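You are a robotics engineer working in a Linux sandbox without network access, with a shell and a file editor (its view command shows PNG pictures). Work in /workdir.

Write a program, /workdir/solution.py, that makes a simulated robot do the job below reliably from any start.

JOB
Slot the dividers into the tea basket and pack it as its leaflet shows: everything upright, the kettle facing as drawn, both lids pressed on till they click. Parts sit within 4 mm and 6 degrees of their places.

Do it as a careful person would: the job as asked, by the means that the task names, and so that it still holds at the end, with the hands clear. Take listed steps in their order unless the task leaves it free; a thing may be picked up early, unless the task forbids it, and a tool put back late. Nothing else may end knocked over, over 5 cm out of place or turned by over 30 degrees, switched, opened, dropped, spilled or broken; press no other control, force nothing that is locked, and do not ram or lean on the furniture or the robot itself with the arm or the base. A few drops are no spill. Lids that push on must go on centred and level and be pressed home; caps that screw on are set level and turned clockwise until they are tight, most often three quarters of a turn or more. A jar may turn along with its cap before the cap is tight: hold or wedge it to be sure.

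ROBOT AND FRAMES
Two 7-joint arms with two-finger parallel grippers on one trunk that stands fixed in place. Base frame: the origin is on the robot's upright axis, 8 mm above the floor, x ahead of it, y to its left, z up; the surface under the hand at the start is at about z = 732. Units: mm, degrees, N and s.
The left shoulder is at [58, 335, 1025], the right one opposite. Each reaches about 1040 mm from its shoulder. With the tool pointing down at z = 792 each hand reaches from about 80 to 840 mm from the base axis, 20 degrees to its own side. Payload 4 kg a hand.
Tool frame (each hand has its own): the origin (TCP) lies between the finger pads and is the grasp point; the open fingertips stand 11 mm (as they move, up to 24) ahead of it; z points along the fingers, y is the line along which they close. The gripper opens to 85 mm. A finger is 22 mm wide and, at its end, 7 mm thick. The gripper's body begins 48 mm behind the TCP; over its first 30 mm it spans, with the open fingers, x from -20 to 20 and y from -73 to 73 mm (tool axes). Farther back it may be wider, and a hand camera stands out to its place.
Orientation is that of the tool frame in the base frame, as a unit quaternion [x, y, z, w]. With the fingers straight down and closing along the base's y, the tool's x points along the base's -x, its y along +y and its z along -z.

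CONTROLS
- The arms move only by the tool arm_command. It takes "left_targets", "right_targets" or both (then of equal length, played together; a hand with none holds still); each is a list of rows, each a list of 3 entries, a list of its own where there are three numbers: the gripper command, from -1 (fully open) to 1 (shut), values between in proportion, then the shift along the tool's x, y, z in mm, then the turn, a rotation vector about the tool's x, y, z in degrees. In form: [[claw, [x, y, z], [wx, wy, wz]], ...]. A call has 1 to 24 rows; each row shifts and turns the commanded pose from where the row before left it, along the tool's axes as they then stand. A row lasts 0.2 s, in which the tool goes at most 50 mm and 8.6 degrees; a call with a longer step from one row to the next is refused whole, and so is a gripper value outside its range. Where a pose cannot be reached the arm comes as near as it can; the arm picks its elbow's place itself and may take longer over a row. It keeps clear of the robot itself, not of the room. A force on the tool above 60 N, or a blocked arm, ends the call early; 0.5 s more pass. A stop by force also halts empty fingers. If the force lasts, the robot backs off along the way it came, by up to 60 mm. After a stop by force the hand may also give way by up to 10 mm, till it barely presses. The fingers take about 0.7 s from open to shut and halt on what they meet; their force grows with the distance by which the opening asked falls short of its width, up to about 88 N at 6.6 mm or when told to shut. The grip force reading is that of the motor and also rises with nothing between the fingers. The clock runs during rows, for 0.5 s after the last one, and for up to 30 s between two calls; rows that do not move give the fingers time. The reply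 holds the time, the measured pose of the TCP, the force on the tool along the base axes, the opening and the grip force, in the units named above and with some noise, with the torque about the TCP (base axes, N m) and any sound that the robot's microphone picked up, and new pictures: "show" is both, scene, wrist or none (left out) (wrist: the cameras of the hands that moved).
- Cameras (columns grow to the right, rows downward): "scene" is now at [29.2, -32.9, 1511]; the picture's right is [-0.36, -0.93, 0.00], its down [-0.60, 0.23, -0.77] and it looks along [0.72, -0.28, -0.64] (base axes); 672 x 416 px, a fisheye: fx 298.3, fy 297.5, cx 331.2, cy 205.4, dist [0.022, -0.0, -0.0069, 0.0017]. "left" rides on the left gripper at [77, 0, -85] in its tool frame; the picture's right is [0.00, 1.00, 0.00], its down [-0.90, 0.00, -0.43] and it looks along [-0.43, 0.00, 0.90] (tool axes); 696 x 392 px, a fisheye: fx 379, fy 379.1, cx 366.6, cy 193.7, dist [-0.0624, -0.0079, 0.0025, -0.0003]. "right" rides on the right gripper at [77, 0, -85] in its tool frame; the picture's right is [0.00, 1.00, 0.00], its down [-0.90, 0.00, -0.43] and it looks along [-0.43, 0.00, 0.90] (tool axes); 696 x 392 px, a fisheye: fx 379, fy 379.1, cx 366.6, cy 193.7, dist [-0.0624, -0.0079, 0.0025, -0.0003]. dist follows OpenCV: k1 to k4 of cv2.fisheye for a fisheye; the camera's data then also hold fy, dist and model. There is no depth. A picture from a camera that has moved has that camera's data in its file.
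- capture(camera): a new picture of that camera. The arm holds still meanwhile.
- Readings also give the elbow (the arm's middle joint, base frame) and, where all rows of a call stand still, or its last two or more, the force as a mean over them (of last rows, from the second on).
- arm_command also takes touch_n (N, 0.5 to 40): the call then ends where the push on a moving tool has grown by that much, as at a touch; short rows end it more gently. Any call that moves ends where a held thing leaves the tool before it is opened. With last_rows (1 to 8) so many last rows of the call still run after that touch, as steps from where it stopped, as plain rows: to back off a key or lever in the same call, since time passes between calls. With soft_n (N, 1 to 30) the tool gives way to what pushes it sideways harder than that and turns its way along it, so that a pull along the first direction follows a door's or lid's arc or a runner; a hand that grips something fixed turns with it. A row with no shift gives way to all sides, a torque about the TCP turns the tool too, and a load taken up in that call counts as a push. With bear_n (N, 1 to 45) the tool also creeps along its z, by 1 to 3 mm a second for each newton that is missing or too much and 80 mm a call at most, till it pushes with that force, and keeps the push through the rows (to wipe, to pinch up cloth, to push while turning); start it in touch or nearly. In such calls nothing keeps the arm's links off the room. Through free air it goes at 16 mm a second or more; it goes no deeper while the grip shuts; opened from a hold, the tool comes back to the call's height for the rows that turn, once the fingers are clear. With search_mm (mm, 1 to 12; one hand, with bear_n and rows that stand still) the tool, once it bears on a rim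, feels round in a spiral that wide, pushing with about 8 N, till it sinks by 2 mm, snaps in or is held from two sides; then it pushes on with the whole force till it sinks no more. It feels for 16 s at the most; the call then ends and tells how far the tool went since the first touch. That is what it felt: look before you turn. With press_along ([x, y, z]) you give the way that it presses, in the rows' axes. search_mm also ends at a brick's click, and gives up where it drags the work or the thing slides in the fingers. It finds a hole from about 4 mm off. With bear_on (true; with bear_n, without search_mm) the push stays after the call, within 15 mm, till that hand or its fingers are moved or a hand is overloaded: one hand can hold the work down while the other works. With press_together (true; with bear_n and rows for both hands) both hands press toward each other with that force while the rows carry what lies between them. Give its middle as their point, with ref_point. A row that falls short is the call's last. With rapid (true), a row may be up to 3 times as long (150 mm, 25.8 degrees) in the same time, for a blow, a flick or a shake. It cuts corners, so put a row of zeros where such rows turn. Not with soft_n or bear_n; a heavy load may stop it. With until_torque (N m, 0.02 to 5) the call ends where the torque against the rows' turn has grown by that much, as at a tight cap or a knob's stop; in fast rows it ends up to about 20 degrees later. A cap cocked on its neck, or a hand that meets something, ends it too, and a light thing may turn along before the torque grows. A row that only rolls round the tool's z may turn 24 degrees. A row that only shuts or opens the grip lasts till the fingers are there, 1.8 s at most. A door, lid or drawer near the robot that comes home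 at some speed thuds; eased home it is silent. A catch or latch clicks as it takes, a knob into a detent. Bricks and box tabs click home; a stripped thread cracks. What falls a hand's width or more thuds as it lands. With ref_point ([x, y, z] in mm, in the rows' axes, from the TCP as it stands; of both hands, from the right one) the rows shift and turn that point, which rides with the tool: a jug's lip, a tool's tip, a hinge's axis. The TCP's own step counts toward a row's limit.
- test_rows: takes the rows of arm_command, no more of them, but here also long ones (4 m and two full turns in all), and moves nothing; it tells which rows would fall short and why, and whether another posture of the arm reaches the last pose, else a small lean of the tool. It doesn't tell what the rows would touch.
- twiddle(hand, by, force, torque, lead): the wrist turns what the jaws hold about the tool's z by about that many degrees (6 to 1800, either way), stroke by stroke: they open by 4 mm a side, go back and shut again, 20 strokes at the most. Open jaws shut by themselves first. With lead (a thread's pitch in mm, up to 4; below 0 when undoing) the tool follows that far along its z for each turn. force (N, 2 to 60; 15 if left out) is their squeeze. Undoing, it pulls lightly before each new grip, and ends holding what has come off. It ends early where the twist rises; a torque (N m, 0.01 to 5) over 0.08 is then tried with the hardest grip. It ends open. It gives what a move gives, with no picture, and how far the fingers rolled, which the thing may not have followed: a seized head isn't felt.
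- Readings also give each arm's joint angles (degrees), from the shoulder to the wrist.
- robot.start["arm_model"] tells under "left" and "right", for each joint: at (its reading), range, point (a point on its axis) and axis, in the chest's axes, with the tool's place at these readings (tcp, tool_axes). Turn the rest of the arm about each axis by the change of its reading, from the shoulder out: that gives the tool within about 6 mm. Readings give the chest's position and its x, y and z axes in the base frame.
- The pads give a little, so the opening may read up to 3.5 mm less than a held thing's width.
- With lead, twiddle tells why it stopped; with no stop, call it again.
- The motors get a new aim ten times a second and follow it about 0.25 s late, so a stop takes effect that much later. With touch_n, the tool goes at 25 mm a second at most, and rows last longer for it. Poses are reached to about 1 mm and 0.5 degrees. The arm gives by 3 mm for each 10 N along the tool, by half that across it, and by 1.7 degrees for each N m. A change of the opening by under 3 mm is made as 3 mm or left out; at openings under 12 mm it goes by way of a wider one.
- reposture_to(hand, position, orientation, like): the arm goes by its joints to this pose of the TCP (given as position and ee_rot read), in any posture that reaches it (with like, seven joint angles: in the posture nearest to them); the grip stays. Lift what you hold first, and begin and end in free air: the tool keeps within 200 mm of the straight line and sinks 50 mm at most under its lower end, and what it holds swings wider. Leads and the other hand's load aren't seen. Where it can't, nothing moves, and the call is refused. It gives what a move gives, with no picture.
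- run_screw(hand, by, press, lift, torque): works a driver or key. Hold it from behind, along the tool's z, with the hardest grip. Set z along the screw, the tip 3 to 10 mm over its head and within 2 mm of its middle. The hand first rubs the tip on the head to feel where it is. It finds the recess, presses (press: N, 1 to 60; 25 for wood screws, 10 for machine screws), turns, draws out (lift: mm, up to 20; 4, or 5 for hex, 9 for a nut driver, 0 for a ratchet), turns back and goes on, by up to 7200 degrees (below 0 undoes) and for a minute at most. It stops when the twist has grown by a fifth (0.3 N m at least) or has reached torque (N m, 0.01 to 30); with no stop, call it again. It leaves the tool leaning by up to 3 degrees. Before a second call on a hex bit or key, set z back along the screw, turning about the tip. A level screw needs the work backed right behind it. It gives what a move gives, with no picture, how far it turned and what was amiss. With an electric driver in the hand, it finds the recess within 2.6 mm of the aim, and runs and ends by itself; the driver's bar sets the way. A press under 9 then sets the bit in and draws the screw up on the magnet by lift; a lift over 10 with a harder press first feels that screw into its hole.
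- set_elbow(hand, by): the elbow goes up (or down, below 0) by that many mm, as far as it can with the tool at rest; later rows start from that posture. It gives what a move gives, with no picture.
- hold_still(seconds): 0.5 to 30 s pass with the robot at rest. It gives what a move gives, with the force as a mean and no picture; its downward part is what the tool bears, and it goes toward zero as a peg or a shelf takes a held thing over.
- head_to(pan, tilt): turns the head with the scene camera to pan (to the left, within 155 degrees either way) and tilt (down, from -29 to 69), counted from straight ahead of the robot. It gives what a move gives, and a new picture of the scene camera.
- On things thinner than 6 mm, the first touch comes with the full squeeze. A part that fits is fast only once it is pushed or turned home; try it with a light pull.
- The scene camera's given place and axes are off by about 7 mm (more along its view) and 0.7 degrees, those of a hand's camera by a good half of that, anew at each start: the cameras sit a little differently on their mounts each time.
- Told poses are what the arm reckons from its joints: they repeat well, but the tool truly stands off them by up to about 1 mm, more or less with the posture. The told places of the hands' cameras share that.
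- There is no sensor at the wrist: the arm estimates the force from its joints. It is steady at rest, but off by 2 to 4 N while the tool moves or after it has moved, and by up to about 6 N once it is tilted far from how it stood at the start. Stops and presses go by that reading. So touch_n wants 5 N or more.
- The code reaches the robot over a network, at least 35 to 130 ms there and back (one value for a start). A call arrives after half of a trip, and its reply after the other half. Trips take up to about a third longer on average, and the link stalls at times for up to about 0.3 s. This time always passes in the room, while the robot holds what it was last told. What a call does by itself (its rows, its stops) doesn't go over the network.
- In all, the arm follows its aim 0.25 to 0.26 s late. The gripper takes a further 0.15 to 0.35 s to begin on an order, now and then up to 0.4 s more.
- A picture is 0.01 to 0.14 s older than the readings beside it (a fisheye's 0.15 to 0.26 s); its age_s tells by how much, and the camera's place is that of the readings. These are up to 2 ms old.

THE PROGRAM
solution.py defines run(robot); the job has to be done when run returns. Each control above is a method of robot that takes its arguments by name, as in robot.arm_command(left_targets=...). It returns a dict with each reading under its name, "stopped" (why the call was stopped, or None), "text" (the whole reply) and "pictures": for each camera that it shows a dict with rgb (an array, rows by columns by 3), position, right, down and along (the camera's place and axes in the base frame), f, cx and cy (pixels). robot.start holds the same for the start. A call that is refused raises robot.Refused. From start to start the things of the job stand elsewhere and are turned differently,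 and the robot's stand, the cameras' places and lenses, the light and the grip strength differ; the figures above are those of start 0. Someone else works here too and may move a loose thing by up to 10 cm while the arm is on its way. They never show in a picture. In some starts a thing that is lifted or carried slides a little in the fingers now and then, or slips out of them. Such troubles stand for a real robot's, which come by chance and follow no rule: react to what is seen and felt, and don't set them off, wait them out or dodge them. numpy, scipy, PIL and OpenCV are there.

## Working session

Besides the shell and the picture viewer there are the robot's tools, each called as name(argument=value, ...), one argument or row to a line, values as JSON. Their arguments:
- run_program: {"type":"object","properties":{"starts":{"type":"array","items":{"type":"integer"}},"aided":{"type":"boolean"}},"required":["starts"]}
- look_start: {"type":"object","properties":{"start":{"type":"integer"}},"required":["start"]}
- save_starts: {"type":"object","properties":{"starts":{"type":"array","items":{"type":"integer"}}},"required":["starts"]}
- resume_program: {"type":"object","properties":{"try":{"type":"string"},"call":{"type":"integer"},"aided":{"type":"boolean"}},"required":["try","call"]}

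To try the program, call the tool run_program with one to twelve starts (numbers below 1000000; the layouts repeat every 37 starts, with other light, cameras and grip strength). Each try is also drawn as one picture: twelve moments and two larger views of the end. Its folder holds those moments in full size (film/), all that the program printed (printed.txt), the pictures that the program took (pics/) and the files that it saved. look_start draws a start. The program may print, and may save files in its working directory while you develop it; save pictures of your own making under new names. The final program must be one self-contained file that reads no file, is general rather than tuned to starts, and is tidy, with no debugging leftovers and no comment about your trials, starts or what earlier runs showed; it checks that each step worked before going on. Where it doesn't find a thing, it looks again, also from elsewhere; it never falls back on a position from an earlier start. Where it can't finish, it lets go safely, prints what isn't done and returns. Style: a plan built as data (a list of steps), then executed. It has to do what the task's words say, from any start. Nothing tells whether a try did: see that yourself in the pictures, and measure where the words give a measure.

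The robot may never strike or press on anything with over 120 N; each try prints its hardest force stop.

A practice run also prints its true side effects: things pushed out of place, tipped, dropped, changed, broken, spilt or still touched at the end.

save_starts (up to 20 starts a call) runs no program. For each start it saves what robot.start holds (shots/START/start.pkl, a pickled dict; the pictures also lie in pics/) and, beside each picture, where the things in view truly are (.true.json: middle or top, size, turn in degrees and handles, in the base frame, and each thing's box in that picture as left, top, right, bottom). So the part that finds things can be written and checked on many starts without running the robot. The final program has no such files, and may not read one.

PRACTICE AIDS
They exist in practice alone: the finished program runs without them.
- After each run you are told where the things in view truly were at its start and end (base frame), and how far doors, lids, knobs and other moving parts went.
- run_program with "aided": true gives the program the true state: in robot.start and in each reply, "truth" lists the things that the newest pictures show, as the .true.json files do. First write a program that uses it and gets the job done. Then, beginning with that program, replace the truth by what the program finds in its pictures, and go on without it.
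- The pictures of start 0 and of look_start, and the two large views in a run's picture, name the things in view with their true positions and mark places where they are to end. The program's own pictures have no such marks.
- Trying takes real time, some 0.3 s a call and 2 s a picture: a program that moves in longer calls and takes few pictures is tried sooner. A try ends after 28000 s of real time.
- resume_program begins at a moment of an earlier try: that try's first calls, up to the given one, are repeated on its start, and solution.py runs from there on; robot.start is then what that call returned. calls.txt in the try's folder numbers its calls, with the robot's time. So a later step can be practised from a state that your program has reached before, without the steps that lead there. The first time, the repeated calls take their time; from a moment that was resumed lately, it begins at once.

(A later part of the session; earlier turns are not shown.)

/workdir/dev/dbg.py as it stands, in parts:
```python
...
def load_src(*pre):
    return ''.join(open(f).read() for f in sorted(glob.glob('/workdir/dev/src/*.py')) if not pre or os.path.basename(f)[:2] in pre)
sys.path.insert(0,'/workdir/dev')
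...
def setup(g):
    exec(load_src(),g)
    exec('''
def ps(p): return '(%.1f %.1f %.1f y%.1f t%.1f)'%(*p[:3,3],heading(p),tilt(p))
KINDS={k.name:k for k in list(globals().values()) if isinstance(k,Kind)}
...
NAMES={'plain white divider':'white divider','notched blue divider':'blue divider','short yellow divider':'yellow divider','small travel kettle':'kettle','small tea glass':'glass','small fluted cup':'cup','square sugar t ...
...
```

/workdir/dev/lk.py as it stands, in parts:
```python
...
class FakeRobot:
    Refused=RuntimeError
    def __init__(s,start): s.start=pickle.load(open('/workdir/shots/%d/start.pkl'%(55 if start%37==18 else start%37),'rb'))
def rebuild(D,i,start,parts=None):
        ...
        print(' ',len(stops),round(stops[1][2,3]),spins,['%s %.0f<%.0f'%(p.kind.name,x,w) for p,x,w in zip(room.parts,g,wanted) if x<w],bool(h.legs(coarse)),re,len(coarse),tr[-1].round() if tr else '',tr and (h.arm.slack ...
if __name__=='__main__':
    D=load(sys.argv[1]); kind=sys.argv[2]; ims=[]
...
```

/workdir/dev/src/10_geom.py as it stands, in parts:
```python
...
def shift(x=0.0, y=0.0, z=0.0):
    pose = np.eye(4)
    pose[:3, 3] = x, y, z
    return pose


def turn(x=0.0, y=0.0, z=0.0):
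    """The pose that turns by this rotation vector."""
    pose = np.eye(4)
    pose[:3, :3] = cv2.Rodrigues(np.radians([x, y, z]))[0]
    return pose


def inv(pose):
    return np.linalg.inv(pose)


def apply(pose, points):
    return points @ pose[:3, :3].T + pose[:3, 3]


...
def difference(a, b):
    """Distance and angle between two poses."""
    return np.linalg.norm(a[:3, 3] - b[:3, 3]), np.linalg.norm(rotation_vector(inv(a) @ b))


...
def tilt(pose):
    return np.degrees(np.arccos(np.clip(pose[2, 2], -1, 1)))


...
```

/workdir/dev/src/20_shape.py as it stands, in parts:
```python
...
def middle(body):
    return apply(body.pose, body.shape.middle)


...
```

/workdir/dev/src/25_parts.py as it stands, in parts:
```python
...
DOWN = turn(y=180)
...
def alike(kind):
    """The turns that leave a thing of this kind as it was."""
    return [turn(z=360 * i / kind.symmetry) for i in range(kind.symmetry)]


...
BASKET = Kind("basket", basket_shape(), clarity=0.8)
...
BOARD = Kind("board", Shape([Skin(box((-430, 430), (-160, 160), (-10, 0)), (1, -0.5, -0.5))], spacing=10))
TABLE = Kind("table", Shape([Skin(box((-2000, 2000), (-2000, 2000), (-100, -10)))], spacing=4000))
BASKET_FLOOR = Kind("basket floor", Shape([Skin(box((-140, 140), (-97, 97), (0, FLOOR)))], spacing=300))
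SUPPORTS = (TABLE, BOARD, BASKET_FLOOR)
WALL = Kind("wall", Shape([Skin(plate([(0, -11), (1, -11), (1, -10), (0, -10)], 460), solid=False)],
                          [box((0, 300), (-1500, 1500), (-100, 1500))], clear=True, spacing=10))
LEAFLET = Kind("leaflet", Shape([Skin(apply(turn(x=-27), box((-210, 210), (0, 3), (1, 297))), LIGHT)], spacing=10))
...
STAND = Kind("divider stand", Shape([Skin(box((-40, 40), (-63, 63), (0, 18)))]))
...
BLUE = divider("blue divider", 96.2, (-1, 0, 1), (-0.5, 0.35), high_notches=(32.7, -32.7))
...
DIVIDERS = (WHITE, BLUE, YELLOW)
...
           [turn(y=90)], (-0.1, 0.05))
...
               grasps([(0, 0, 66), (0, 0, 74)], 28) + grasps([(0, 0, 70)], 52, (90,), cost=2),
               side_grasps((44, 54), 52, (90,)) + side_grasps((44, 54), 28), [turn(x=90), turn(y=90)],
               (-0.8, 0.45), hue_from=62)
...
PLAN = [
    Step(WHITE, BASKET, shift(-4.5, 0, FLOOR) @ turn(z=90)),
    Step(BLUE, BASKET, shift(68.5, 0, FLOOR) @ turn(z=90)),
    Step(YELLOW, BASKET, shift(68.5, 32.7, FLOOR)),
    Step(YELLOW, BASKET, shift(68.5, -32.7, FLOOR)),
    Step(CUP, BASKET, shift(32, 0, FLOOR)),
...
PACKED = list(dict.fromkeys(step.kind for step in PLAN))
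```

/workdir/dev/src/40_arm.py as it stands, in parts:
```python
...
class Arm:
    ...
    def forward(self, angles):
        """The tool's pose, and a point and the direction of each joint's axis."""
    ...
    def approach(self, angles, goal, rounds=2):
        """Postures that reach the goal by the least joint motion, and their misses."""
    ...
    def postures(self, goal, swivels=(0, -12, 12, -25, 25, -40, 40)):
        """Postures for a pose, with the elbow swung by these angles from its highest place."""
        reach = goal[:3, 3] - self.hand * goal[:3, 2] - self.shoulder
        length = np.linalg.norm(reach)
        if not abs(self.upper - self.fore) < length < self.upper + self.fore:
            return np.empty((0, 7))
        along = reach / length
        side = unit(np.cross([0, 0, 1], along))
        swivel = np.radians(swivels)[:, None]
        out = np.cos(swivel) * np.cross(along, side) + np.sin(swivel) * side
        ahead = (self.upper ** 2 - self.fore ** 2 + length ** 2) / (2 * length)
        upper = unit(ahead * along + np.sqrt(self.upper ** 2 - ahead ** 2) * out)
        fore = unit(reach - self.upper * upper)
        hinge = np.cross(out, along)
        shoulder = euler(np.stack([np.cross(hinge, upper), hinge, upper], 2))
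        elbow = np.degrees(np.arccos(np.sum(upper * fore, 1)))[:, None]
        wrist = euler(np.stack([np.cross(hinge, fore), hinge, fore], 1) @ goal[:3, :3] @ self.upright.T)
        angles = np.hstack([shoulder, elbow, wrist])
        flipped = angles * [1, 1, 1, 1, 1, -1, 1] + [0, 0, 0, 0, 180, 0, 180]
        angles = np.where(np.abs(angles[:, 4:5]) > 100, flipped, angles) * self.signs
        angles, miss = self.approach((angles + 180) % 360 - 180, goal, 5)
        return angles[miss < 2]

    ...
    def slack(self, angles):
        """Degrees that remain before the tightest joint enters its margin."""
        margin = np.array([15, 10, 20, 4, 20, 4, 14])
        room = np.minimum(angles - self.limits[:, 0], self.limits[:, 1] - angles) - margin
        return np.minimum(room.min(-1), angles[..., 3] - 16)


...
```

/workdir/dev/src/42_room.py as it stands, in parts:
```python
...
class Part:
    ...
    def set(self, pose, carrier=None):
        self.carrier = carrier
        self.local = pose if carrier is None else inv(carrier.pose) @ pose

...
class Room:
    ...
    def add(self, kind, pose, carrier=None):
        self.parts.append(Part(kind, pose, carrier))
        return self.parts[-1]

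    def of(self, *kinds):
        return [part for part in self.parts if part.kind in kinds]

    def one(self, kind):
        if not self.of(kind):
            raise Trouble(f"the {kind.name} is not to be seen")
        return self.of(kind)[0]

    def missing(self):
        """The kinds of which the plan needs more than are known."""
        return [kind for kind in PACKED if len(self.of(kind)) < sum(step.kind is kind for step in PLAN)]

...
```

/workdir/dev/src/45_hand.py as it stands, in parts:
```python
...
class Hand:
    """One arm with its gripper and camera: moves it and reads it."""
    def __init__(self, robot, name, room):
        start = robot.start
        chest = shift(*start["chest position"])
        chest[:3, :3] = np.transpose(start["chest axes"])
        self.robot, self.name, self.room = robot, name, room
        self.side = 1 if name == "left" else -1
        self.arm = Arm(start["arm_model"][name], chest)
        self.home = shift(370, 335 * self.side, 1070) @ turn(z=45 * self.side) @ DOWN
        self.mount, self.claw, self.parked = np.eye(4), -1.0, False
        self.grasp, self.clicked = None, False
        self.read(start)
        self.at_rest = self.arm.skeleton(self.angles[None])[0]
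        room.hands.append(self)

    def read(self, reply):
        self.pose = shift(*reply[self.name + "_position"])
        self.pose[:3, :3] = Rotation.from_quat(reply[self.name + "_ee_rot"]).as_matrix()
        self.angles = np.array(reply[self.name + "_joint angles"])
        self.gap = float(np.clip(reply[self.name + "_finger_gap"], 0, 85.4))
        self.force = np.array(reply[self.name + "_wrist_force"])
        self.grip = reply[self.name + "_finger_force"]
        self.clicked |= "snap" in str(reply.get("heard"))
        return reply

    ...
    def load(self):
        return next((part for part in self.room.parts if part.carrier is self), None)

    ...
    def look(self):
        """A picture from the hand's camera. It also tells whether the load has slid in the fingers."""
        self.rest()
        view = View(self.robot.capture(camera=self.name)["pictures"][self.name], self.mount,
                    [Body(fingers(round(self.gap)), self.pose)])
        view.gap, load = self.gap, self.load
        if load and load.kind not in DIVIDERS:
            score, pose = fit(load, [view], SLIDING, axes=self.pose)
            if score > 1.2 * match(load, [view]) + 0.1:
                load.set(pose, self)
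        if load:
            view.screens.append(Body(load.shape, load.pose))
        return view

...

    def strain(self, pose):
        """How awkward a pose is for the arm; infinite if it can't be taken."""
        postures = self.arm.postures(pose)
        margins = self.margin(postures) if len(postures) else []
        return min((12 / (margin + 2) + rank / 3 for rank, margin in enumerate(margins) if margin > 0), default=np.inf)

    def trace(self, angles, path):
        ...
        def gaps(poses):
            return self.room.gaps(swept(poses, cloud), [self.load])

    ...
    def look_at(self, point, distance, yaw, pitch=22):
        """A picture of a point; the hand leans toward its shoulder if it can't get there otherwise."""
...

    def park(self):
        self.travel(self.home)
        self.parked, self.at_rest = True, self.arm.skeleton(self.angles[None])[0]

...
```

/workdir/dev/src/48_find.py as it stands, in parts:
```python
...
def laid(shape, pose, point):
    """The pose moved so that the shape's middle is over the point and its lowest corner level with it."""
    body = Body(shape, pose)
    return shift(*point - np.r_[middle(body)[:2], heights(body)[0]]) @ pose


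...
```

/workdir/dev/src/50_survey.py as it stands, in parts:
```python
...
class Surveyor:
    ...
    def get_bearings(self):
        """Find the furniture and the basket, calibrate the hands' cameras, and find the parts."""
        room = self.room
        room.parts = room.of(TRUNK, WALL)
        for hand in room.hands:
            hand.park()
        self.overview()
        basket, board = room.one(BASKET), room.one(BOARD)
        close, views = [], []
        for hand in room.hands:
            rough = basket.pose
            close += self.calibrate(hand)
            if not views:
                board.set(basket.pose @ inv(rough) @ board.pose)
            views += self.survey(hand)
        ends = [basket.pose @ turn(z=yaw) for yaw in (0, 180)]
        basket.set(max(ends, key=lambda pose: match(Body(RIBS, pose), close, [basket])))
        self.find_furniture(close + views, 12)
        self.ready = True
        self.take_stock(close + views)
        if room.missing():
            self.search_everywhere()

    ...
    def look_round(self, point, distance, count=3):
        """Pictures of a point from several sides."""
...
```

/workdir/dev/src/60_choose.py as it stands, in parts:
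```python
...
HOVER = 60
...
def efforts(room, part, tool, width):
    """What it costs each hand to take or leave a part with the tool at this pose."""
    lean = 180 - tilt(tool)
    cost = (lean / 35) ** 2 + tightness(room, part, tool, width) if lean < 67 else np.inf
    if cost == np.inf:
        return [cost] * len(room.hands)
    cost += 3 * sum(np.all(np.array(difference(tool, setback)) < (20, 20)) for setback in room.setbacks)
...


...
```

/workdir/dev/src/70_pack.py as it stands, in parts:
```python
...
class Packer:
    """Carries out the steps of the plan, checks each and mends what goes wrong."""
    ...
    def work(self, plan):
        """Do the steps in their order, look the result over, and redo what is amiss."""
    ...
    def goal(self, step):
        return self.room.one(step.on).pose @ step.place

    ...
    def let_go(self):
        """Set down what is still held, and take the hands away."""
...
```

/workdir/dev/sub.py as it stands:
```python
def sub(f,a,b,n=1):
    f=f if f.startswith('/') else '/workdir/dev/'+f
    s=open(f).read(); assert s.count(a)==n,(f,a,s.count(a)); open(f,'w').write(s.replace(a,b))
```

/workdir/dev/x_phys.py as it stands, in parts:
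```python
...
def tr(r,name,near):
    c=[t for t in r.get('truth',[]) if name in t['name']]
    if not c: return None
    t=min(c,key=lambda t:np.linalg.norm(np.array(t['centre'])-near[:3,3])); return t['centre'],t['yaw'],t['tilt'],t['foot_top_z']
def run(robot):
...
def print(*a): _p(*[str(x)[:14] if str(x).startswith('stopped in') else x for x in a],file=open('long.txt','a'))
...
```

```bash
cd /workdir/dev; cat > /tmp/e5.py <<'E'
import sys; sys.path.insert(0,'/workdir/dev')
from sub import sub
f='src/40_arm.py'
sub(f,'''        angles = np.hstack([shoulder, elbow, wrist])
        flipped = angles * [1, 1, 1, 1, 1, -1, 1] + [0, 0, 0, 0, 180, 0, 180]
        angles = np.where(np.abs(angles[:, 4:5]) > 100, flipped, angles) * self.signs
        angles, miss = self.approach((angles + 180) % 360 - 180, goal, 5)
''','''        angles, miss = self.approach(np.hstack([shoulder, elbow, wrist]) * self.signs, goal, 4)
''')
sub(f,'''        """Degrees that remain before the tightest joint enters its margin."""
        margin = np.array([15, 10, 20, 4, 20, 4, 14])
''','''        """Degrees that remain before a joint enters its margin, or the elbow or the wrist comes too near straight."""
        margin = np.array([15, 10, 20, 4, 45, 4, 14])
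''')
sub(f,'''np.minimum(room.min(-1), angles[..., 3] - 16)''','''np.minimum(room.min(-1), angles[..., [3, 5]].min(-1) - 16)''')
f='src/45_hand.py'
sub(f,'''    def park(self):
''','''    def choose_home(self, work):
        """Park from now on as far from this point as is easy for the arm."""
        homes = [shift(x, y * self.side) @ self.home for x in (-120, -60, 0) for y in (180, 120, 60, 0)]
        self.home = max((home for home in homes if self.strain(home) < 0.7), default=self.home,
                        key=lambda home: np.linalg.norm(home[:2, 3] - work[:2]))
        self.parked = False

    def park(self):
''')
sub('src/50_survey.py','''        close, views = [], []
''','''        for hand in room.hands:
            hand.choose_home(middle(basket))
        close, views = [], []
''')
sub('src/60_choose.py','''    return [cost + max(hand.strain(tool), hand.strain(shift(z=100) @ tool)) for hand in room.hands]''','''    poses = (shift(z=100) @ tool, tool, tool @ shift(z=-HOVER))
    return [cost + hand.strain(*poses) for hand in room.hands]''')
sub(f,'''    def strain(self, pose):
        """How awkward a pose is for the arm; infinite if it can't be taken."""
        postures = self.arm.postures(pose)
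        margins = self.margin(postures) if len(postures) else []
        return min((12 / (margin + 2) + rank / 3 for rank, margin in enumerate(margins) if margin > 0), default=np.inf)
''','''    def strain(self, *poses):
        """How awkward the worst of these poses is for the arm; infinite if it can't be taken."""
        worst = 0
        for pose in poses:
            postures = self.arm.postures(pose) if worst < np.inf else []
            margins = self.margin(postures) if len(postures) else []
            worst = max(worst, min((12 / margin + rank / 3 for rank, margin in enumerate(margins) if margin > 1.5),
                                   default=np.inf))
        return worst
''')
E
python /tmp/e5.py
cat > sim.py <<'E'
"""offline kinematic run of the Packer on truth layouts: sim.py [-m seed] starts..."""
from dbg import *
setup(globals())
import traceback
def layout(start):
    T=[]
    for f in glob.glob('/workdir/shots/%d/pics/*.true.json'%start):
        d=json.load(open(f)); d=d if isinstance(d,list) else d.get('things',d)
        for t in d:
            if t['name'] in NAMES and not any(t['name']==u['name'] and np.linalg.norm(np.subtract(t['centre'],u['centre']))<5 for u in T): T.append(dict(t,kind=NAMES[t['name']]))
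    return T
class Sim:
    class Refused(Exception): pass
    def __init__(s,start):
        s.start=pickle.load(open('/workdir/shots/%d/start.pkl'%start,'rb')); s.st={k:v for k,v in s.start.items() if k not in('pictures','arm_model')}; s.calls=s.rows=s.repost=0; s.room=999
    def bind(s,hands):
        s.H={h.name:h for h in hands}; s.cmd={h.name:h.pose for h in hands}
    def put(s,n,ang):
        h=s.H[n]; p=h.arm.forward(ang[None])[0][0]; s.st[n+'_joint angles']=ang; s.st[n+'_position']=p[:3,3]; s.st[n+'_ee_rot']=Rotation.from_matrix(p[:3,:3]).as_quat()
    def arm_command(s,touch_n=None,**k):
        s.calls+=1
        for key,rows in k.items():
            n=key[:-8]; h=s.H[n]; ang=np.array(s.st[n+'_joint angles'])
            for c,d,w in rows:
                if np.linalg.norm(d)>50 or np.linalg.norm(w)>8.6: raise s.Refused('long row %.0f %.1f'%(np.linalg.norm(d),np.linalg.norm(w)))
            for c,d,w in rows:
                s.rows+=1; s.cmd[n]=s.cmd[n]@shift(*d)@turn(*w); s.st[n+'_finger_gap']=42.5*(1-c)
                if np.any(d) or np.any(w) or s.calls<4: ang=np.clip(h.arm.approach(ang[None],s.cmd[n],3)[0][0],*h.arm.limits.T)
            s.put(n,ang)
        return s.st
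    def reposture_to(s,hand,position,orientation,like):
        s.repost+=1; s.put(hand,np.array(like)); return s.st
def poses_from(T,rng):
    b=[t for t in T if t['kind']=='board'][0]; board=shift(*b['centre'])@shift(z=5)@turn(z=b['yaw']); z0=board[2,3]; L=[]; wall=595
    for t in T:
        k=KINDS[t['kind']]; c=np.array(t['centre'],float); u,v,_=apply(inv(board),c)
        if k is BOARD: continue
        if k is LEAFLET: p=shift(*c[:2],z0-10)@turn(z=t['yaw'])@shift(y=-96)
        elif k is STAND: p=shift(*c[:2],z0)@turn(z=t['yaw']+90)
        elif t['tilt']<3: p=laid(k.shape,turn(z=t['yaw']),np.r_[c[:2],t['foot_top_z'][0] if k is not BASKET else z0])
        else:
            out=b['yaw']+(0 if u-430>abs(v)-160 else 90*np.sign(v))
            if t['tilt']>50:
                a=min((t['yaw']+90*i for i in range(4)),key=lambda a:abs((a-out+180)%360-180)) if t['tilt']>70 else out
                p=turn(z=a)@turn(y=t['tilt'])@turn(z=90*(k is TISSUES))
            else: p=turn(z=out)@turn(y=t['tilt'])@turn(z=t['yaw']-out)
            p=laid(k.shape,p,np.r_[c[:2],z0-10])
            wall=max(wall,apply(inv(board)@p,k.shape.corners)[:,0].max()+25)
        L.append((k,p))
    if not any(k is LEAFLET for k,p in L): L.append((LEAFLET,board@shift(165,235,-10)))
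    return board,wall,L
def simulate(start,seed=None,verbose=False):
    rng=np.random.default_rng(seed); board,wall,L=poses_from(layout(start),rng); R=Sim(start); P=Packer(R); R.bind(P.hands); room=P.room; S=P.surveyor; ev=[]
    def overview():
        p=dict(L); b=room.add(BASKET,p[BASKET]); room.add(BASKET_FLOOR,b.pose,b); bd=room.add(BOARD,board); room.add(TABLE,board,bd); room.add(LEAFLET,p[LEAFLET],bd); room.one(WALL).set(board@shift(wall),bd)
    def calibrate(hand):
        v=[hand.look_at(middle(room.one(BASKET)),280,y*hand.side) for y in (180,90,10)]
        if not all(v): ev.append('CAL%d'%sum(map(bool,v)))
        return []
    def take_stock(views):
        if room.of(CUP): return
        if len(views)<8: ev.append('VIEWS%d'%len(views))
        for k,p in L:
            if k not in(BASKET,LEAFLET): room.add(k,p)
        for p in room.of(*PACKED):
            if tilt(p.pose)>1:
                n=len(S.look_round(middle(p),230))
                if n<3: ev.append('round%d'%n)
        if seed is not None:
            for p in rng.choice(np.array([p for p in room.of(*PACKED,BASKET,BASKET) if p.kind not in DIVIDERS and tilt(p.pose)<1]),3,replace=False):
                for _ in range(50):
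                    a=rng.uniform(0,6.3); d=rng.uniform(40,100); q=shift(d*np.cos(a),d*np.sin(a))@p.pose; pts=apply(q,p.shape.cloud); uv=apply(inv(board),pts)
                    if room.gaps(pts,[p,*room.of(*SUPPORTS)]).min()>8 and (np.abs(uv[:,:2]).max(0)<(445,175)).all(): p.set(q); break
    S.overview=overview; S.calibrate=calibrate; S.take_stock=take_stock; S.find_furniture=lambda *a:None; S.review=lambda v:None
    pick,rec,adv=P.pick,P.recover,P.advance
    def pick2(m):
        if verbose: print(m.part.kind.name,m.hand.name,'%.1f'%m.cost,ps(m.part.pose@m.grasp.pose),ps(m.goal@m.grasp.pose))
        if m.cost>9 or tilt(m.part.pose)>35: ev.append('%s:%s%.0f%s'%(m.part.kind.name[:8],m.hand.name[0],m.cost,'L'*(tilt(m.goal)>35)+'U'*(tilt(m.goal)<35<tilt(m.part.pose))))
        pick(m)
    def adv2(st):
        try: adv(st)
        except Trouble as e:
            ev.append('!!%s: %s'%(st.kind.name,e))
            if verbose: raise RuntimeError from e
            if sum(x[:2]=='!!' for x in ev)>1: raise KeyboardInterrupt
            raise
    P.pick=pick2; P.advance=adv2; t0=time.time(); globals()['PK']=P
    try: P.work(PLAN); P.let_go()
    except Trouble as e: ev.append('FAIL %s'%e)
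    except KeyboardInterrupt: ev.append('FAIL')
    print(start,'t%.0f rows%d rep%d'%(time.time()-t0,R.rows,R.repost),*ev,[k.name for k in room.missing()] or '',flush=True)
Hand.look=lambda s:True; Hand.grips=property(lambda s:True); Hand.press=lambda s:setattr(s,'clicked',True)
refit=lambda *a,**k:True; fit=lambda b,*a,**k:(1,b.pose); match=lambda b,*a,**k:1-difference(b.pose,PK.room.one(BASKET).pose)[1]/360
if __name__=='__main__':
    a=sys.argv[1:]; seed=None; vb='-v' in a; a=[x for x in a if x!='-v']
    if a[0]=='-m': seed=int(a[1]); a=a[2:]
    for s in a: simulate(int(s),seed and seed*100+int(s),vb)
E
cat > all.sh <<'E'
#!/bin/bash
export OMP_NUM_THREADS=1 OPENBLAS_NUM_THREADS=1
python sim.py "$@" 0 1 2 3 4 5 6 7 8 9 10 11 12 13 14 15 16 17 55 > o1.txt 2>&1 &
python sim.py "$@" $(seq 19 36) > o2.txt 2>&1; wait; cat o1.txt o2.txt | cut -c1-230
E
chmod +x all.sh; export OMP_NUM_THREADS=1; python sim.py 0 15 2>&1 | tail
```

```text
  File "<string>", line 1604, in persist
  File "<string>", line 1589, in <lambda>
  File "/workdir/dev/sim.py", line 81, in adv2
    try: adv(st)
         ~~~^^^^
  File "<string>", line 1641, in advance
  File "/workdir/dev/sim.py", line 78, in pick2
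    if m.cost>9 or tilt(m.part.pose)>35: ev.append('%s:%s%.0f%s'%(m.part.kind.name[:8],m.hand.name[0],m.cost,'L'*(tilt(m.goal)>35)+'U'*(tilt(m.goal)<35<tilt(m.part.pose))))
                                                                                                             ~~~^^~~~~~~~~~~~~~~~~
TypeError: can't multiply sequence by non-int of type 'numpy.bool'
```

```bash
cd /workdir/dev; sed -i "s/'L'\*(tilt(m.goal)>35)+'U'\*(tilt/'L'*int(tilt(m.goal)>35)+'U'*int(tilt/" sim.py; export OMP_NUM_THREADS=1; (python sim.py 0 2>&1 | tail -4) & python -m cProfile -s cumtime sim.py 15 2>&1 | grep -v "^$" | head -30 | cut -c1-150; wait
```

```text
15 t7 rows594 rep5 !!blue divider: there is no way to move the blue divider !!blue divider: there is no way to move the blue divider FAIL 
         4732500 function calls (4712361 primitive calls) in 7.446 seconds
   Ordered by: cumulative time
   ncalls  tottime  percall  cumtime  percall filename:lineno(function)
    383/1    0.038    0.000    7.451    7.451 {built-in method builtins.exec}
        1    0.000    0.000    7.451    7.451 sim.py:1(<module>)
        1    0.000    0.000    6.881    6.881 sim.py:52(simulate)
        1    0.000    0.000    6.871    6.871 <string>:1583(work)
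        3    0.000    0.000    6.871    2.290 <string>:1594(persist)
    31/30    0.000    0.000    4.954    0.165 <string>:1105(travel)
       25    0.000    0.000    4.620    0.185 <string>:1095(go)
        1    0.000    0.000    4.608    4.608 <string>:1304(get_bearings)
       23    0.001    0.000    4.517    0.196 <string>:1119(look_at)
       32    0.003    0.000    4.365    0.136 <string>:1050(way_to)
     2400    0.240    0.000    3.024    0.001 <string>:774(approach)
        3    0.000    0.000    2.880    0.960 <string>:1398(look_round)
        2    0.000    0.000    2.583    1.292 sim.py:60(take_stock)
      788    0.007    0.000    2.046    0.003 <string>:1004(strain)
     1061    0.064    0.000    1.969    0.002 <string>:786(postures)
        3    0.000    0.000    1.959    0.653 <string>:1589(<lambda>)
        3    0.000    0.000    1.959    0.653 sim.py:80(adv2)
        3    0.000    0.000    1.959    0.653 <string>:1625(advance)
      264    0.266    0.001    1.605    0.006 <string>:889(gaps)
       65    0.005    0.000    1.510    0.023 <string>:1029(legs)
      150    0.008    0.000    1.404    0.009 <string>:1054(gaps)
       56    0.004    0.000    1.343    0.024 __init__.py:1(<module>)
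2689/2137    0.002    0.000    1.296    0.001 {built-in method builtins.next}
      118    0.002    0.000    1.289    0.011 <string>:1075(routes)
      390    0.010    0.000    1.281    0.003 <string>:1069(above)
      749    0.001    0.000    1.250    0.002 <string>:1073(<genexpr>)
0 t38 rows1540 rep3 cup:r2L cup:r6U 
```

```bash
cd /workdir/dev; cat > t.py <<'E'
import sim
from sim import *
simulate(15); P=sim.PK; room=P.room
for h in P.hands: print(ps(h.home),h.at_rest.round(),h.arm.limits.T,h.arm.upper,h.arm.fore,h.arm.hand)
part=room.one(BLUE); g=P.goal(PLAN[1])
for hold in BLUE.top_grasps[:6]:
    print([np.round(efforts(room,part,e@s@hold.pose,3),1).tolist() for e in (part.pose,g) for s in alike(BLUE)])
h=P.hands[1]
for x in (190,250,310,370):
    print([(round(h.strain(shift(x,-y,1070)@turn(z=-45)@DOWN),2)) for y in (335,395,455,515)],h.arm.postures(shift(x,-455,1070)@turn(z=-45)@DOWN)[0].round())
E
python t.py
```

```text
15 t5 rows594 rep5 !!blue divider: there is no way to move the blue divider !!blue divider: there is no way to move the blue divider FAIL 
(370.0 335.0 1070.0 y-135.0 t180.0) [[  63.  336. 1446.]
 [ 216.  336. 1413.]
 [ 370.  335. 1380.]
 [ 370.  335. 1276.]
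 [ 370.  335. 1173.]] [[-175. -126. -175.    2. -175. -117. -175.]
 [ 175.  126.  175.  145.  175.  117.  175.]] 420.79056615222134 314.3013480372474 309.5003601736962
(370.0 -335.0 1070.0 y135.0 t180.0) [[  63. -342. 1446.]
 [ 216. -339. 1413.]
 [ 370. -335. 1380.]
 [ 370. -335. 1276.]
 [ 370. -335. 1173.]] [[-175. -126. -175.    2. -175. -117. -175.]
 [ 175.  126.  175.  145.  175.  117.  175.]] 420.8095940754033 314.416375834978 309.5000469595486
[[3.0, inf], [1.0, inf], [inf, 1.3], [inf, 0.4]]
[[3.5, inf], [1.8, inf], [inf, 2.0], [inf, 0.7]]
[[4.3, inf], [3.2, inf], [inf, 2.1], [inf, 1.9]]
[[2.9, inf], [1.0, inf], [inf, 1.3], [inf, 0.4]]
[[3.3, inf], [1.6, inf], [inf, 2.2], [inf, 0.9]]
[[4.1, inf], [2.8, inf], [inf, 2.1], [inf, 1.7]]
[np.float64(3.87), np.float64(3.01), np.float64(3.11), np.float64(2.29)] [ 136.   18. -175.  116.    2.   82.  183.]
[np.float64(1.91), np.float64(1.74), np.float64(2.09), np.float64(2.47)] [146.  11. 184. 112.   1.  79. 173.]
[np.float64(0.96), np.float64(1.05), np.float64(1.68), np.float64(2.17)] [ 152.    4. -177.  106.    0.   78.  166.]
[np.float64(0.48), np.float64(0.78), np.float64(1.03), np.float64(1.7)] [-22.   4.   0.  98.  -0.  78. 157.]
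```

```bash
cd /workdir/dev; ls; ls src; wc -l src/*; cat build.sh all.sh; cat src/00_head* src/10_geom* src/25_parts*
```

```text
all.sh
build.sh
bundle.pkl
bundle.py
cal7.pkl
dbg.py
joint.py
kin0.py
kin1.py
lib0.py
lk.py
m.py
mont.py
o1.txt
o2.txt
old
rect.py
sim.py
src
sub.py
summ.py
summ.txt
t.py
t1.py
t10.py
t11.py
t12.py
t2.py
t3.py
t4.py
t5.py
t6.py
t7.py
t8.py
t9.py
t_arm.py
t_cal.py
t_cal2.py
t_rect.py
t_shapes.py
x_e1.py
x_geo.py
x_log.py
x_phys.py
x_run.py
x_survey.py
00_head.py
10_geom.py
20_shape.py
25_parts.py
30_vision.py
40_arm.py
42_room.py
45_hand.py
48_find.py
50_survey.py
60_choose.py
70_pack.py
   22 src/00_head.py
   84 src/10_geom.py
  162 src/20_shape.py
  206 src/25_parts.py
  266 src/30_vision.py
   85 src/40_arm.py
   86 src/42_room.py
  265 src/45_hand.py
  113 src/48_find.py
  182 src/50_survey.py
   86 src/60_choose.py
  227 src/70_pack.py
 1784 total
#!/bin/bash
cd /workdir/dev; cat src/*.py "$@" > ../solution.py; python -m py_compile ../solution.py && wc -l ../solution.py
#!/bin/bash
export OMP_NUM_THREADS=1 OPENBLAS_NUM_THREADS=1
python sim.py "$@" 0 1 2 3 4 5 6 7 8 9 10 11 12 13 14 15 16 17 55 > o1.txt 2>&1 &
python sim.py "$@" $(seq 19 36) > o2.txt 2>&1; wait; cat o1.txt o2.txt | cut -c1-230
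"""Pack the tea basket as its leaflet shows.

The parts are found by fitting edge models to the hand cameras' pictures. Each part is then
moved by a planned grasp; one that has fallen over is first stood up on the board. Lengths
are in mm, angles in degrees, and poses are 4x4 matrices in the base frame unless noted.
"""
import contextlib
import functools
import itertools
from collections import namedtuple
from dataclasses import dataclass

import cv2
import numpy as np
from scipy.spatial import ConvexHull
from scipy.spatial.transform import Rotation


class Trouble(Exception):
    """A step went wrong in a way that another attempt may mend."""


# ---------------------------------------------------------------- poses

def shift(x=0.0, y=0.0, z=0.0):
    pose = np.eye(4)
    pose[:3, 3] = x, y, z
    return pose


def turn(x=0.0, y=0.0, z=0.0):
    """The pose that turns by this rotation vector."""
    pose = np.eye(4)
    pose[:3, :3] = cv2.Rodrigues(np.radians([x, y, z]))[0]
    return pose


def inv(pose):
    return np.linalg.inv(pose)


def apply(pose, points):
    return points @ pose[:3, :3].T + pose[:3, 3]


def swept(poses, points):
    """The points as they lie at each of the poses, all in one list."""
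    poses = np.asarray(poses)
    return (points @ poses[:, :3, :3].transpose(0, 2, 1) + poses[:, None, :3, 3]).reshape(-1, 3)


def unit(vectors):
    return vectors / (np.linalg.norm(vectors, axis=-1, keepdims=True) + 1e-12)


def rotation_vector(matrix):
    return Rotation.from_matrix(matrix[..., :3, :3]).as_rotvec(degrees=True)


def difference(a, b):
    """Distance and angle between two poses."""
    return np.linalg.norm(a[:3, 3] - b[:3, 3]), np.linalg.norm(rotation_vector(inv(a) @ b))


def heading(pose):
    return np.degrees(np.arctan2(pose[1, 0], pose[0, 0]))


def tilt(pose):
    return np.degrees(np.arccos(np.clip(pose[2, 2], -1, 1)))


def at_height(pose, z):
    return shift(z=z - pose[2, 3]) @ pose


def nudged(pose, twist, pivot):
    """The pose turned about the pivot by twist[3:] and shifted by twist[:3]."""
    return shift(*(pivot + twist[:3])) @ turn(*twist[3:]) @ shift(*-pivot) @ pose


def yaw_between(a, b):
    """The part of the turn from a to b that is about the vertical."""
    _, _, z, w = Rotation.from_matrix(b[:3, :3] @ a[:3, :3].T).as_quat()
    return (np.degrees(2 * np.arctan2(z, w)) + 180) % 360 - 180


def between(a, b, step=40.0, angle=8.0, spin=0):
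    """Poses on the straight way from a (left out) to b.

    The turn about the vertical is made evenly and apart from the rest, so that an upright
    load stays upright; spin adds whole turns to it.
    """
    yaw = yaw_between(a, b) + 360 * spin
    lean = rotation_vector(turn(z=-yaw)[:3, :3] @ b[:3, :3] @ a[:3, :3].T)
    way = b[:3, 3] - a[:3, 3]
    count = max(np.linalg.norm(way) / step, np.hypot(yaw, np.linalg.norm(lean)) / angle, 1)
    share = np.linspace(0, 1, int(np.ceil(count)) + 1)[1:, None]
    turns = (Rotation.from_rotvec(share * [0, 0, yaw], degrees=True)
             * Rotation.from_rotvec(share * lean, degrees=True))
    poses = np.tile(np.eye(4), (len(share), 1, 1))
    poses[:, :3, :3] = turns.as_matrix() @ a[:3, :3]
    poses[:, :3, 3] = a[:3, 3] + share * way
    return poses


# ---------------------------------------------------------------- the gripper

DOWN = turn(y=180)
CAMERA = shift(77, 0, -85) @ turn(y=-25.5)
LIGHT, DARK = (1, 1, 1), (-1, -1, -1)


def fingertip(gap):
    """How far the fingertips stand ahead of the TCP at this opening."""
    return np.sqrt(57.5 ** 2 - (gap / 2 - 5.7) ** 2) - 33


def finger_solids(gap):
    inner, tip = gap / 2, fingertip(gap)
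    links = [(6, -80), (60 + gap / 7, -92), (60 + gap / 7, -66), (inner + 30, tip - 42),
             (inner + 12, tip - 37), (inner + 2, tip - 37)]
    finger = [box((-11, 11), (inner, inner + 7), (tip - 38, tip)),
              box((-7, 7), (inner + 7, inner + 12), (tip - 38, tip - 5)), apply(turn(z=90), plate(links, 36))]
    return [*finger, *(apply(turn(z=180), solid) for solid in finger), box((-24, 24), (-42, 42), (-105, -48))]


@functools.lru_cache(None)
def fingers(gap):
    """What of the gripper hides things from its own camera."""
    return Shape([Skin(solid) for solid in finger_solids(gap)], spacing=50)


@functools.lru_cache(None)
def gripper(gap):
    body = [lathe([(40, -150), (40, -100)], 12), lathe([(48, -230), (48, -145)], 12),
            box((30, 78), (-48, 48), (-168, -138)), box((62, 98), (-22, 22), (-120, -81))]
    return Shape([Skin(solid) for solid in finger_solids(gap) + body], spacing=50)


def pads(gap):
    inner, tip = gap / 2 - 0.1, fingertip(gap)
    return Shape([Skin(box((-10.9, 10.9), (side * (inner + a), side * (inner + b)), (tip - 37.9, tip - 4.2)), tint)
                  for side in (1, -1) for a, b, tint in ((0, 1.5, DARK), (1.5, 6.6, (0, 0, 0)))], spacing=2)


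# ---------------------------------------------------------------- the things

Grasp = namedtuple("Grasp", "pose width cost")

FLOOR = 4.0
STAND_FLOOR = 6.0
FIRM = 8
ROUND = 24


@dataclass(eq=False)
class Kind:
    name: str
    shape: Shape
    symmetry: int = 1           # turns about z that leave it alike
    squeeze: float = 0          # how far the pads are shut past its width
    top_grasps: tuple = ()
    side_grasps: tuple = ()
    rests: tuple = ()           # how it can lie when it has fallen over
    hue: tuple = None           # logarithms of its red and its blue over its green
    hue_from: float = 0         # the height from which on it has that hue
    clarity: float = 0.65       # how well its outline usually matches a picture


def alike(kind):
    """The turns that leave a thing of this kind as it was."""
    return [turn(z=360 * i / kind.symmetry) for i in range(kind.symmetry)]


def grasps(points, width, yaws=(0,), pitches=(0, -15, 15, -30, 30), cost=0, pitch_cost=0.2):
    """Grasps that lay the pads on these points, the first ones preferred. Pitch 0 comes from the thing's top."""
    return [Grasp(shift(*point) @ turn(z=yaw) @ turn(y=180 + pitch) @ shift(z=10 - fingertip(width)), width,
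                  cost + rank + abs(pitch) * pitch_cost)
            for rank, point in enumerate(points) for yaw in yaws for pitch in pitches]


def side_grasps(levels, width, yaws=(0,)):
    pitches = [sign * pitch for pitch in (45, 55, 35, 65, 90, 78, 102) for sign in (1, -1)]
    return grasps([(0, 0, z) for z in levels], width, yaws, pitches, pitch_cost=0)


def rim_grasps(radius, z, slope, width):
    """Pinches of an open vessel's wall, on its two sides."""
    return [Grasp(turn(z=side) @ shift(radius, 0, z) @ turn(y=-slope) @ hold.pose, width, abs(side % 180) / 20)
            for side in (0, 180, -20, 200, 20, 160) for hold in grasps([(0, 0, 0)], width, (90, -90), (0,))]


def divider(name, half, tint, hue, low_notches=(), high_notches=()):
    outline = [(-half, 3), (3 - half, 0)]
    for x in low_notches:
        outline += [(x - 1.8, 0), (x - 1.8, 22), (x + 1.8, 22), (x + 1.8, 0)]
    outline += [(half - 3, 0), (half, 3), (half, 43.8)]
    for x in high_notches:
        outline += [(x + 4, 43.8), (x + 1.8, 39), (x + 1.8, 22), (x - 1.8, 22), (x - 1.8, 39), (x - 4, 43.8)]
    outline += [(-half, 43.8)]
    holds = grasps([(x, 0, 32) for x in (56 - half, 40 - half, half - 56)], 3, pitches=(0, -15, 15))
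    return Kind(name, Shape([Skin(plate(outline, 3.3), tint)]), 2, FIRM, holds, hue=hue, hue_from=30, clarity=0.5)


def basket_shape():
    purple = (-0.2, -0.8, 1)
    wall = np.array([rounded(139.6, 96.4, 9.7, 0), rounded(142.6, 99.4, 12.7, 0),
                     rounded(143, 100.1, 12.7, 52.2), rounded(140, 97.1, 9.7, 52.2)])
    handle = tube([(143, -56.4, 48.4), (160.1, -43.8, 52.6), (163.5, -36.8, 52.6),
                   (163.5, 36.8, 52.6), (160.1, 43.8, 52.6), (143, 56.4, 48.4)], 2.9, (0, 0, 1))
    half = [box((140, 143), (-96, 96), (0, 52.5)), box((-139, 139), (97, 100), (0, 52.5)),
            handle[:2], handle[1:5], handle[4:]]
    return Shape([Skin(rings, purple, False) for rings in (wall, handle, apply(turn(z=180), handle))],
                 half + [apply(turn(z=180), solid) for solid in half], spacing=4)


def ribs_shape():
    """The slots that only the basket's end with the small cells has."""
    slots = [shift(68.5, 97), shift(68.5, -97) @ turn(z=180),
             shift(140, 32.7) @ turn(z=-90), shift(140, -32.7) @ turn(z=-90)]
    return Shape([Skin(apply(slot, box((2 * side, 4 * side), (-5, 0), (FLOOR, 42))))
                  for slot in slots for side in (1, -1)])


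def cup_shape():
    body = lathe([(16.6, 0), (24.6, 10), (27.5, 22), (27.3, 36), (25.8, 56), (26.6, 66.1)])
    return Shape([Skin(body, LIGHT), Skin(lip(26.6, 66.1, 1.6), LIGHT)])


def glass_shape():
    body = lathe([(20.8, 0), (28.2, 84)])
    skins = [Skin(lathe([(15, 1.6), (20.8, 1.6), (28.3, 81)]), solid=False), Skin(lip(26.8, 84, 1.2), DARK, False)]
    return Shape(skins, [body], clear=True, aside=Shape([Skin(body)]))


def kettle_shape():
    body = lathe([(49.7, 0), (51.9, 30), (51.2, 55), (47.5, 80), (42.3, 103), (36.8, 121)])
    path = [(-46.5, 107.8), (-68, 109.3), (-77.6, 107.3), (-84, 102.3), (-86, 95.3),
            (-86, 39.6), (-84, 32.6), (-77.6, 27.6), (-71, 25.6), (-57, 20.6)]
    handle = tube([(0, y, z) for y, z in path], 7.1, (1, 0, 0))
    spout = np.array([[(-0.2, 44, 88), (0.2, 44, 88), (0, 47, 88)], [(-16.2, 35, 119), (16.2, 35, 119), (0, 63.7, 119)]])
    return Shape([Skin(body), Skin(lip(36.8, 121, 1), LIGHT), Skin(handle, DARK, False), Skin(spout)],
                 [handle[:2], handle[1:5], handle[4:6], handle[5:9], handle[8:]], spacing=4)


def kettle_lid_shape():
    slate = (-1, -0.3, 0.3)
    return Shape([Skin(lathe([(38.4, 7.2), (38.4, 11.1), (17, 17.3)]), slate), Skin(lathe([(32, 0), (32, 7.2)]), slate),
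                  Skin(lathe([(8, 17.3), (9.9, 27), (9.9, 31.1), (8.9, 32.1)], 24))])


BASKET = Kind("basket", basket_shape(), clarity=0.8)
RIBS = ribs_shape()
BOARD = Kind("board", Shape([Skin(box((-430, 430), (-160, 160), (-10, 0)), (1, -0.5, -0.5))], spacing=10))
TABLE = Kind("table", Shape([Skin(box((-2000, 2000), (-2000, 2000), (-100, -10)))], spacing=4000))
BASKET_FLOOR = Kind("basket floor", Shape([Skin(box((-140, 140), (-97, 97), (0, FLOOR)))], spacing=300))
SUPPORTS = (TABLE, BOARD, BASKET_FLOOR)
WALL = Kind("wall", Shape([Skin(plate([(0, -11), (1, -11), (1, -10), (0, -10)], 460), solid=False)],
                          [box((0, 300), (-1500, 1500), (-100, 1500))], clear=True, spacing=10))
LEAFLET = Kind("leaflet", Shape([Skin(apply(turn(x=-27), box((-210, 210), (0, 3), (1, 297))), LIGHT)], spacing=10))
TRUNK = Kind("robot's trunk", Shape([Skin(box((-200, 120), (-270, 270), (0, 1090)))], spacing=2000))
STAND = Kind("divider stand", Shape([Skin(box((-40, 40), (-63, 63), (0, 18)))]))
WHITE = divider("white divider", 96.2, LIGHT, (-0.05, 0))
BLUE = divider("blue divider", 96.2, (-1, 0, 1), (-0.5, 0.35), high_notches=(32.7, -32.7))
YELLOW = divider("yellow divider", 70.2, (1, 1, -1), (0.1, -0.75), low_notches=(0,))
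DIVIDERS = (WHITE, BLUE, YELLOW)
CUP = Kind("cup", cup_shape(), ROUND, 3.5, grasps([(0, 0, 58), (0, 0, 62)], 55), side_grasps((38, 46), 55),
           [turn(y=90)], (-0.1, 0.05))
GLASS = Kind("glass", glass_shape(), ROUND, 3.5, grasps([(0, 0, 72), (0, 0, 78)], 55), side_grasps((48, 58), 51),
             [turn(y=85)], clarity=0.5)
TUB = Kind("sugar tub", Shape([Skin(squarish([(18, 6, 0), (22.2, 9.2, 1.5), (24.7, 11.4, 60.7)]), LIGHT)]), 4, 3.5,
           grasps([(0, 0, 57)], 49), side_grasps((34, 42), 47.5), [turn(y=87.7)], (-0.05, 0))
PINK_LID = Kind("pink lid", Shape([Skin(squarish([(27.7, 12.6, 0), (27.8, 12.6, 12.4)]), (1, -0.3, 0))]), 4, 4,
                grasps([(0, 0, 12.5), (0, 0, 15)], 56), hue=(0.35, 0.2))
TISSUES = Kind("tissue pack", Shape([Skin(box((-25.6, 25.6), (-13.9, 13.9), (0, 79.5)))]), 2, 3,
               grasps([(0, 0, 66), (0, 0, 74)], 28) + grasps([(0, 0, 70)], 52, (90,), cost=2),
               side_grasps((44, 54), 52, (90,)) + side_grasps((44, 54), 28), [turn(x=90), turn(y=90)],
               (-0.8, 0.45), hue_from=62)
KETTLE = Kind("kettle", kettle_shape(), 1, 12, rim_grasps(37.3, 111, 12, 5), clarity=0.55)
KETTLE_LID = Kind("kettle lid", kettle_lid_shape(), ROUND, 6, grasps([(0, 0, 29.5)], 19), hue=(-0.15, 0.15), clarity=0.42)


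# ---------------------------------------------------------------- the plan

@dataclass(eq=False)
class Step:
    kind: Kind
    on: Kind
    place: np.ndarray
    clicks: bool = False


# Places are in the frame of what carries them. The basket's x points to its end with the small cells.
PLAN = [
    Step(WHITE, BASKET, shift(-4.5, 0, FLOOR) @ turn(z=90)),
    Step(BLUE, BASKET, shift(68.5, 0, FLOOR) @ turn(z=90)),
    Step(YELLOW, BASKET, shift(68.5, 32.7, FLOOR)),
    Step(YELLOW, BASKET, shift(68.5, -32.7, FLOOR)),
    Step(CUP, BASKET, shift(32, 0, FLOOR)),
    Step(CUP, BASKET, shift(105, 0, FLOOR)),
    Step(TUB, BASKET, shift(32, -65.6, FLOOR)),
    Step(PINK_LID, TUB, shift(z=52.4), clicks=True),
    Step(TISSUES, BASKET, shift(105, -65.6, FLOOR)),
    Step(GLASS, BASKET, shift(32, 65.6, FLOOR)),
    Step(GLASS, BASKET, shift(105, 65.6, FLOOR)),
    Step(KETTLE, BASKET, shift(-73, 15.5, FLOOR)),
    Step(KETTLE_LID, KETTLE, shift(z=114), clicks=True),
]
PACKED = list(dict.fromkeys(step.kind for step in PLAN))
```

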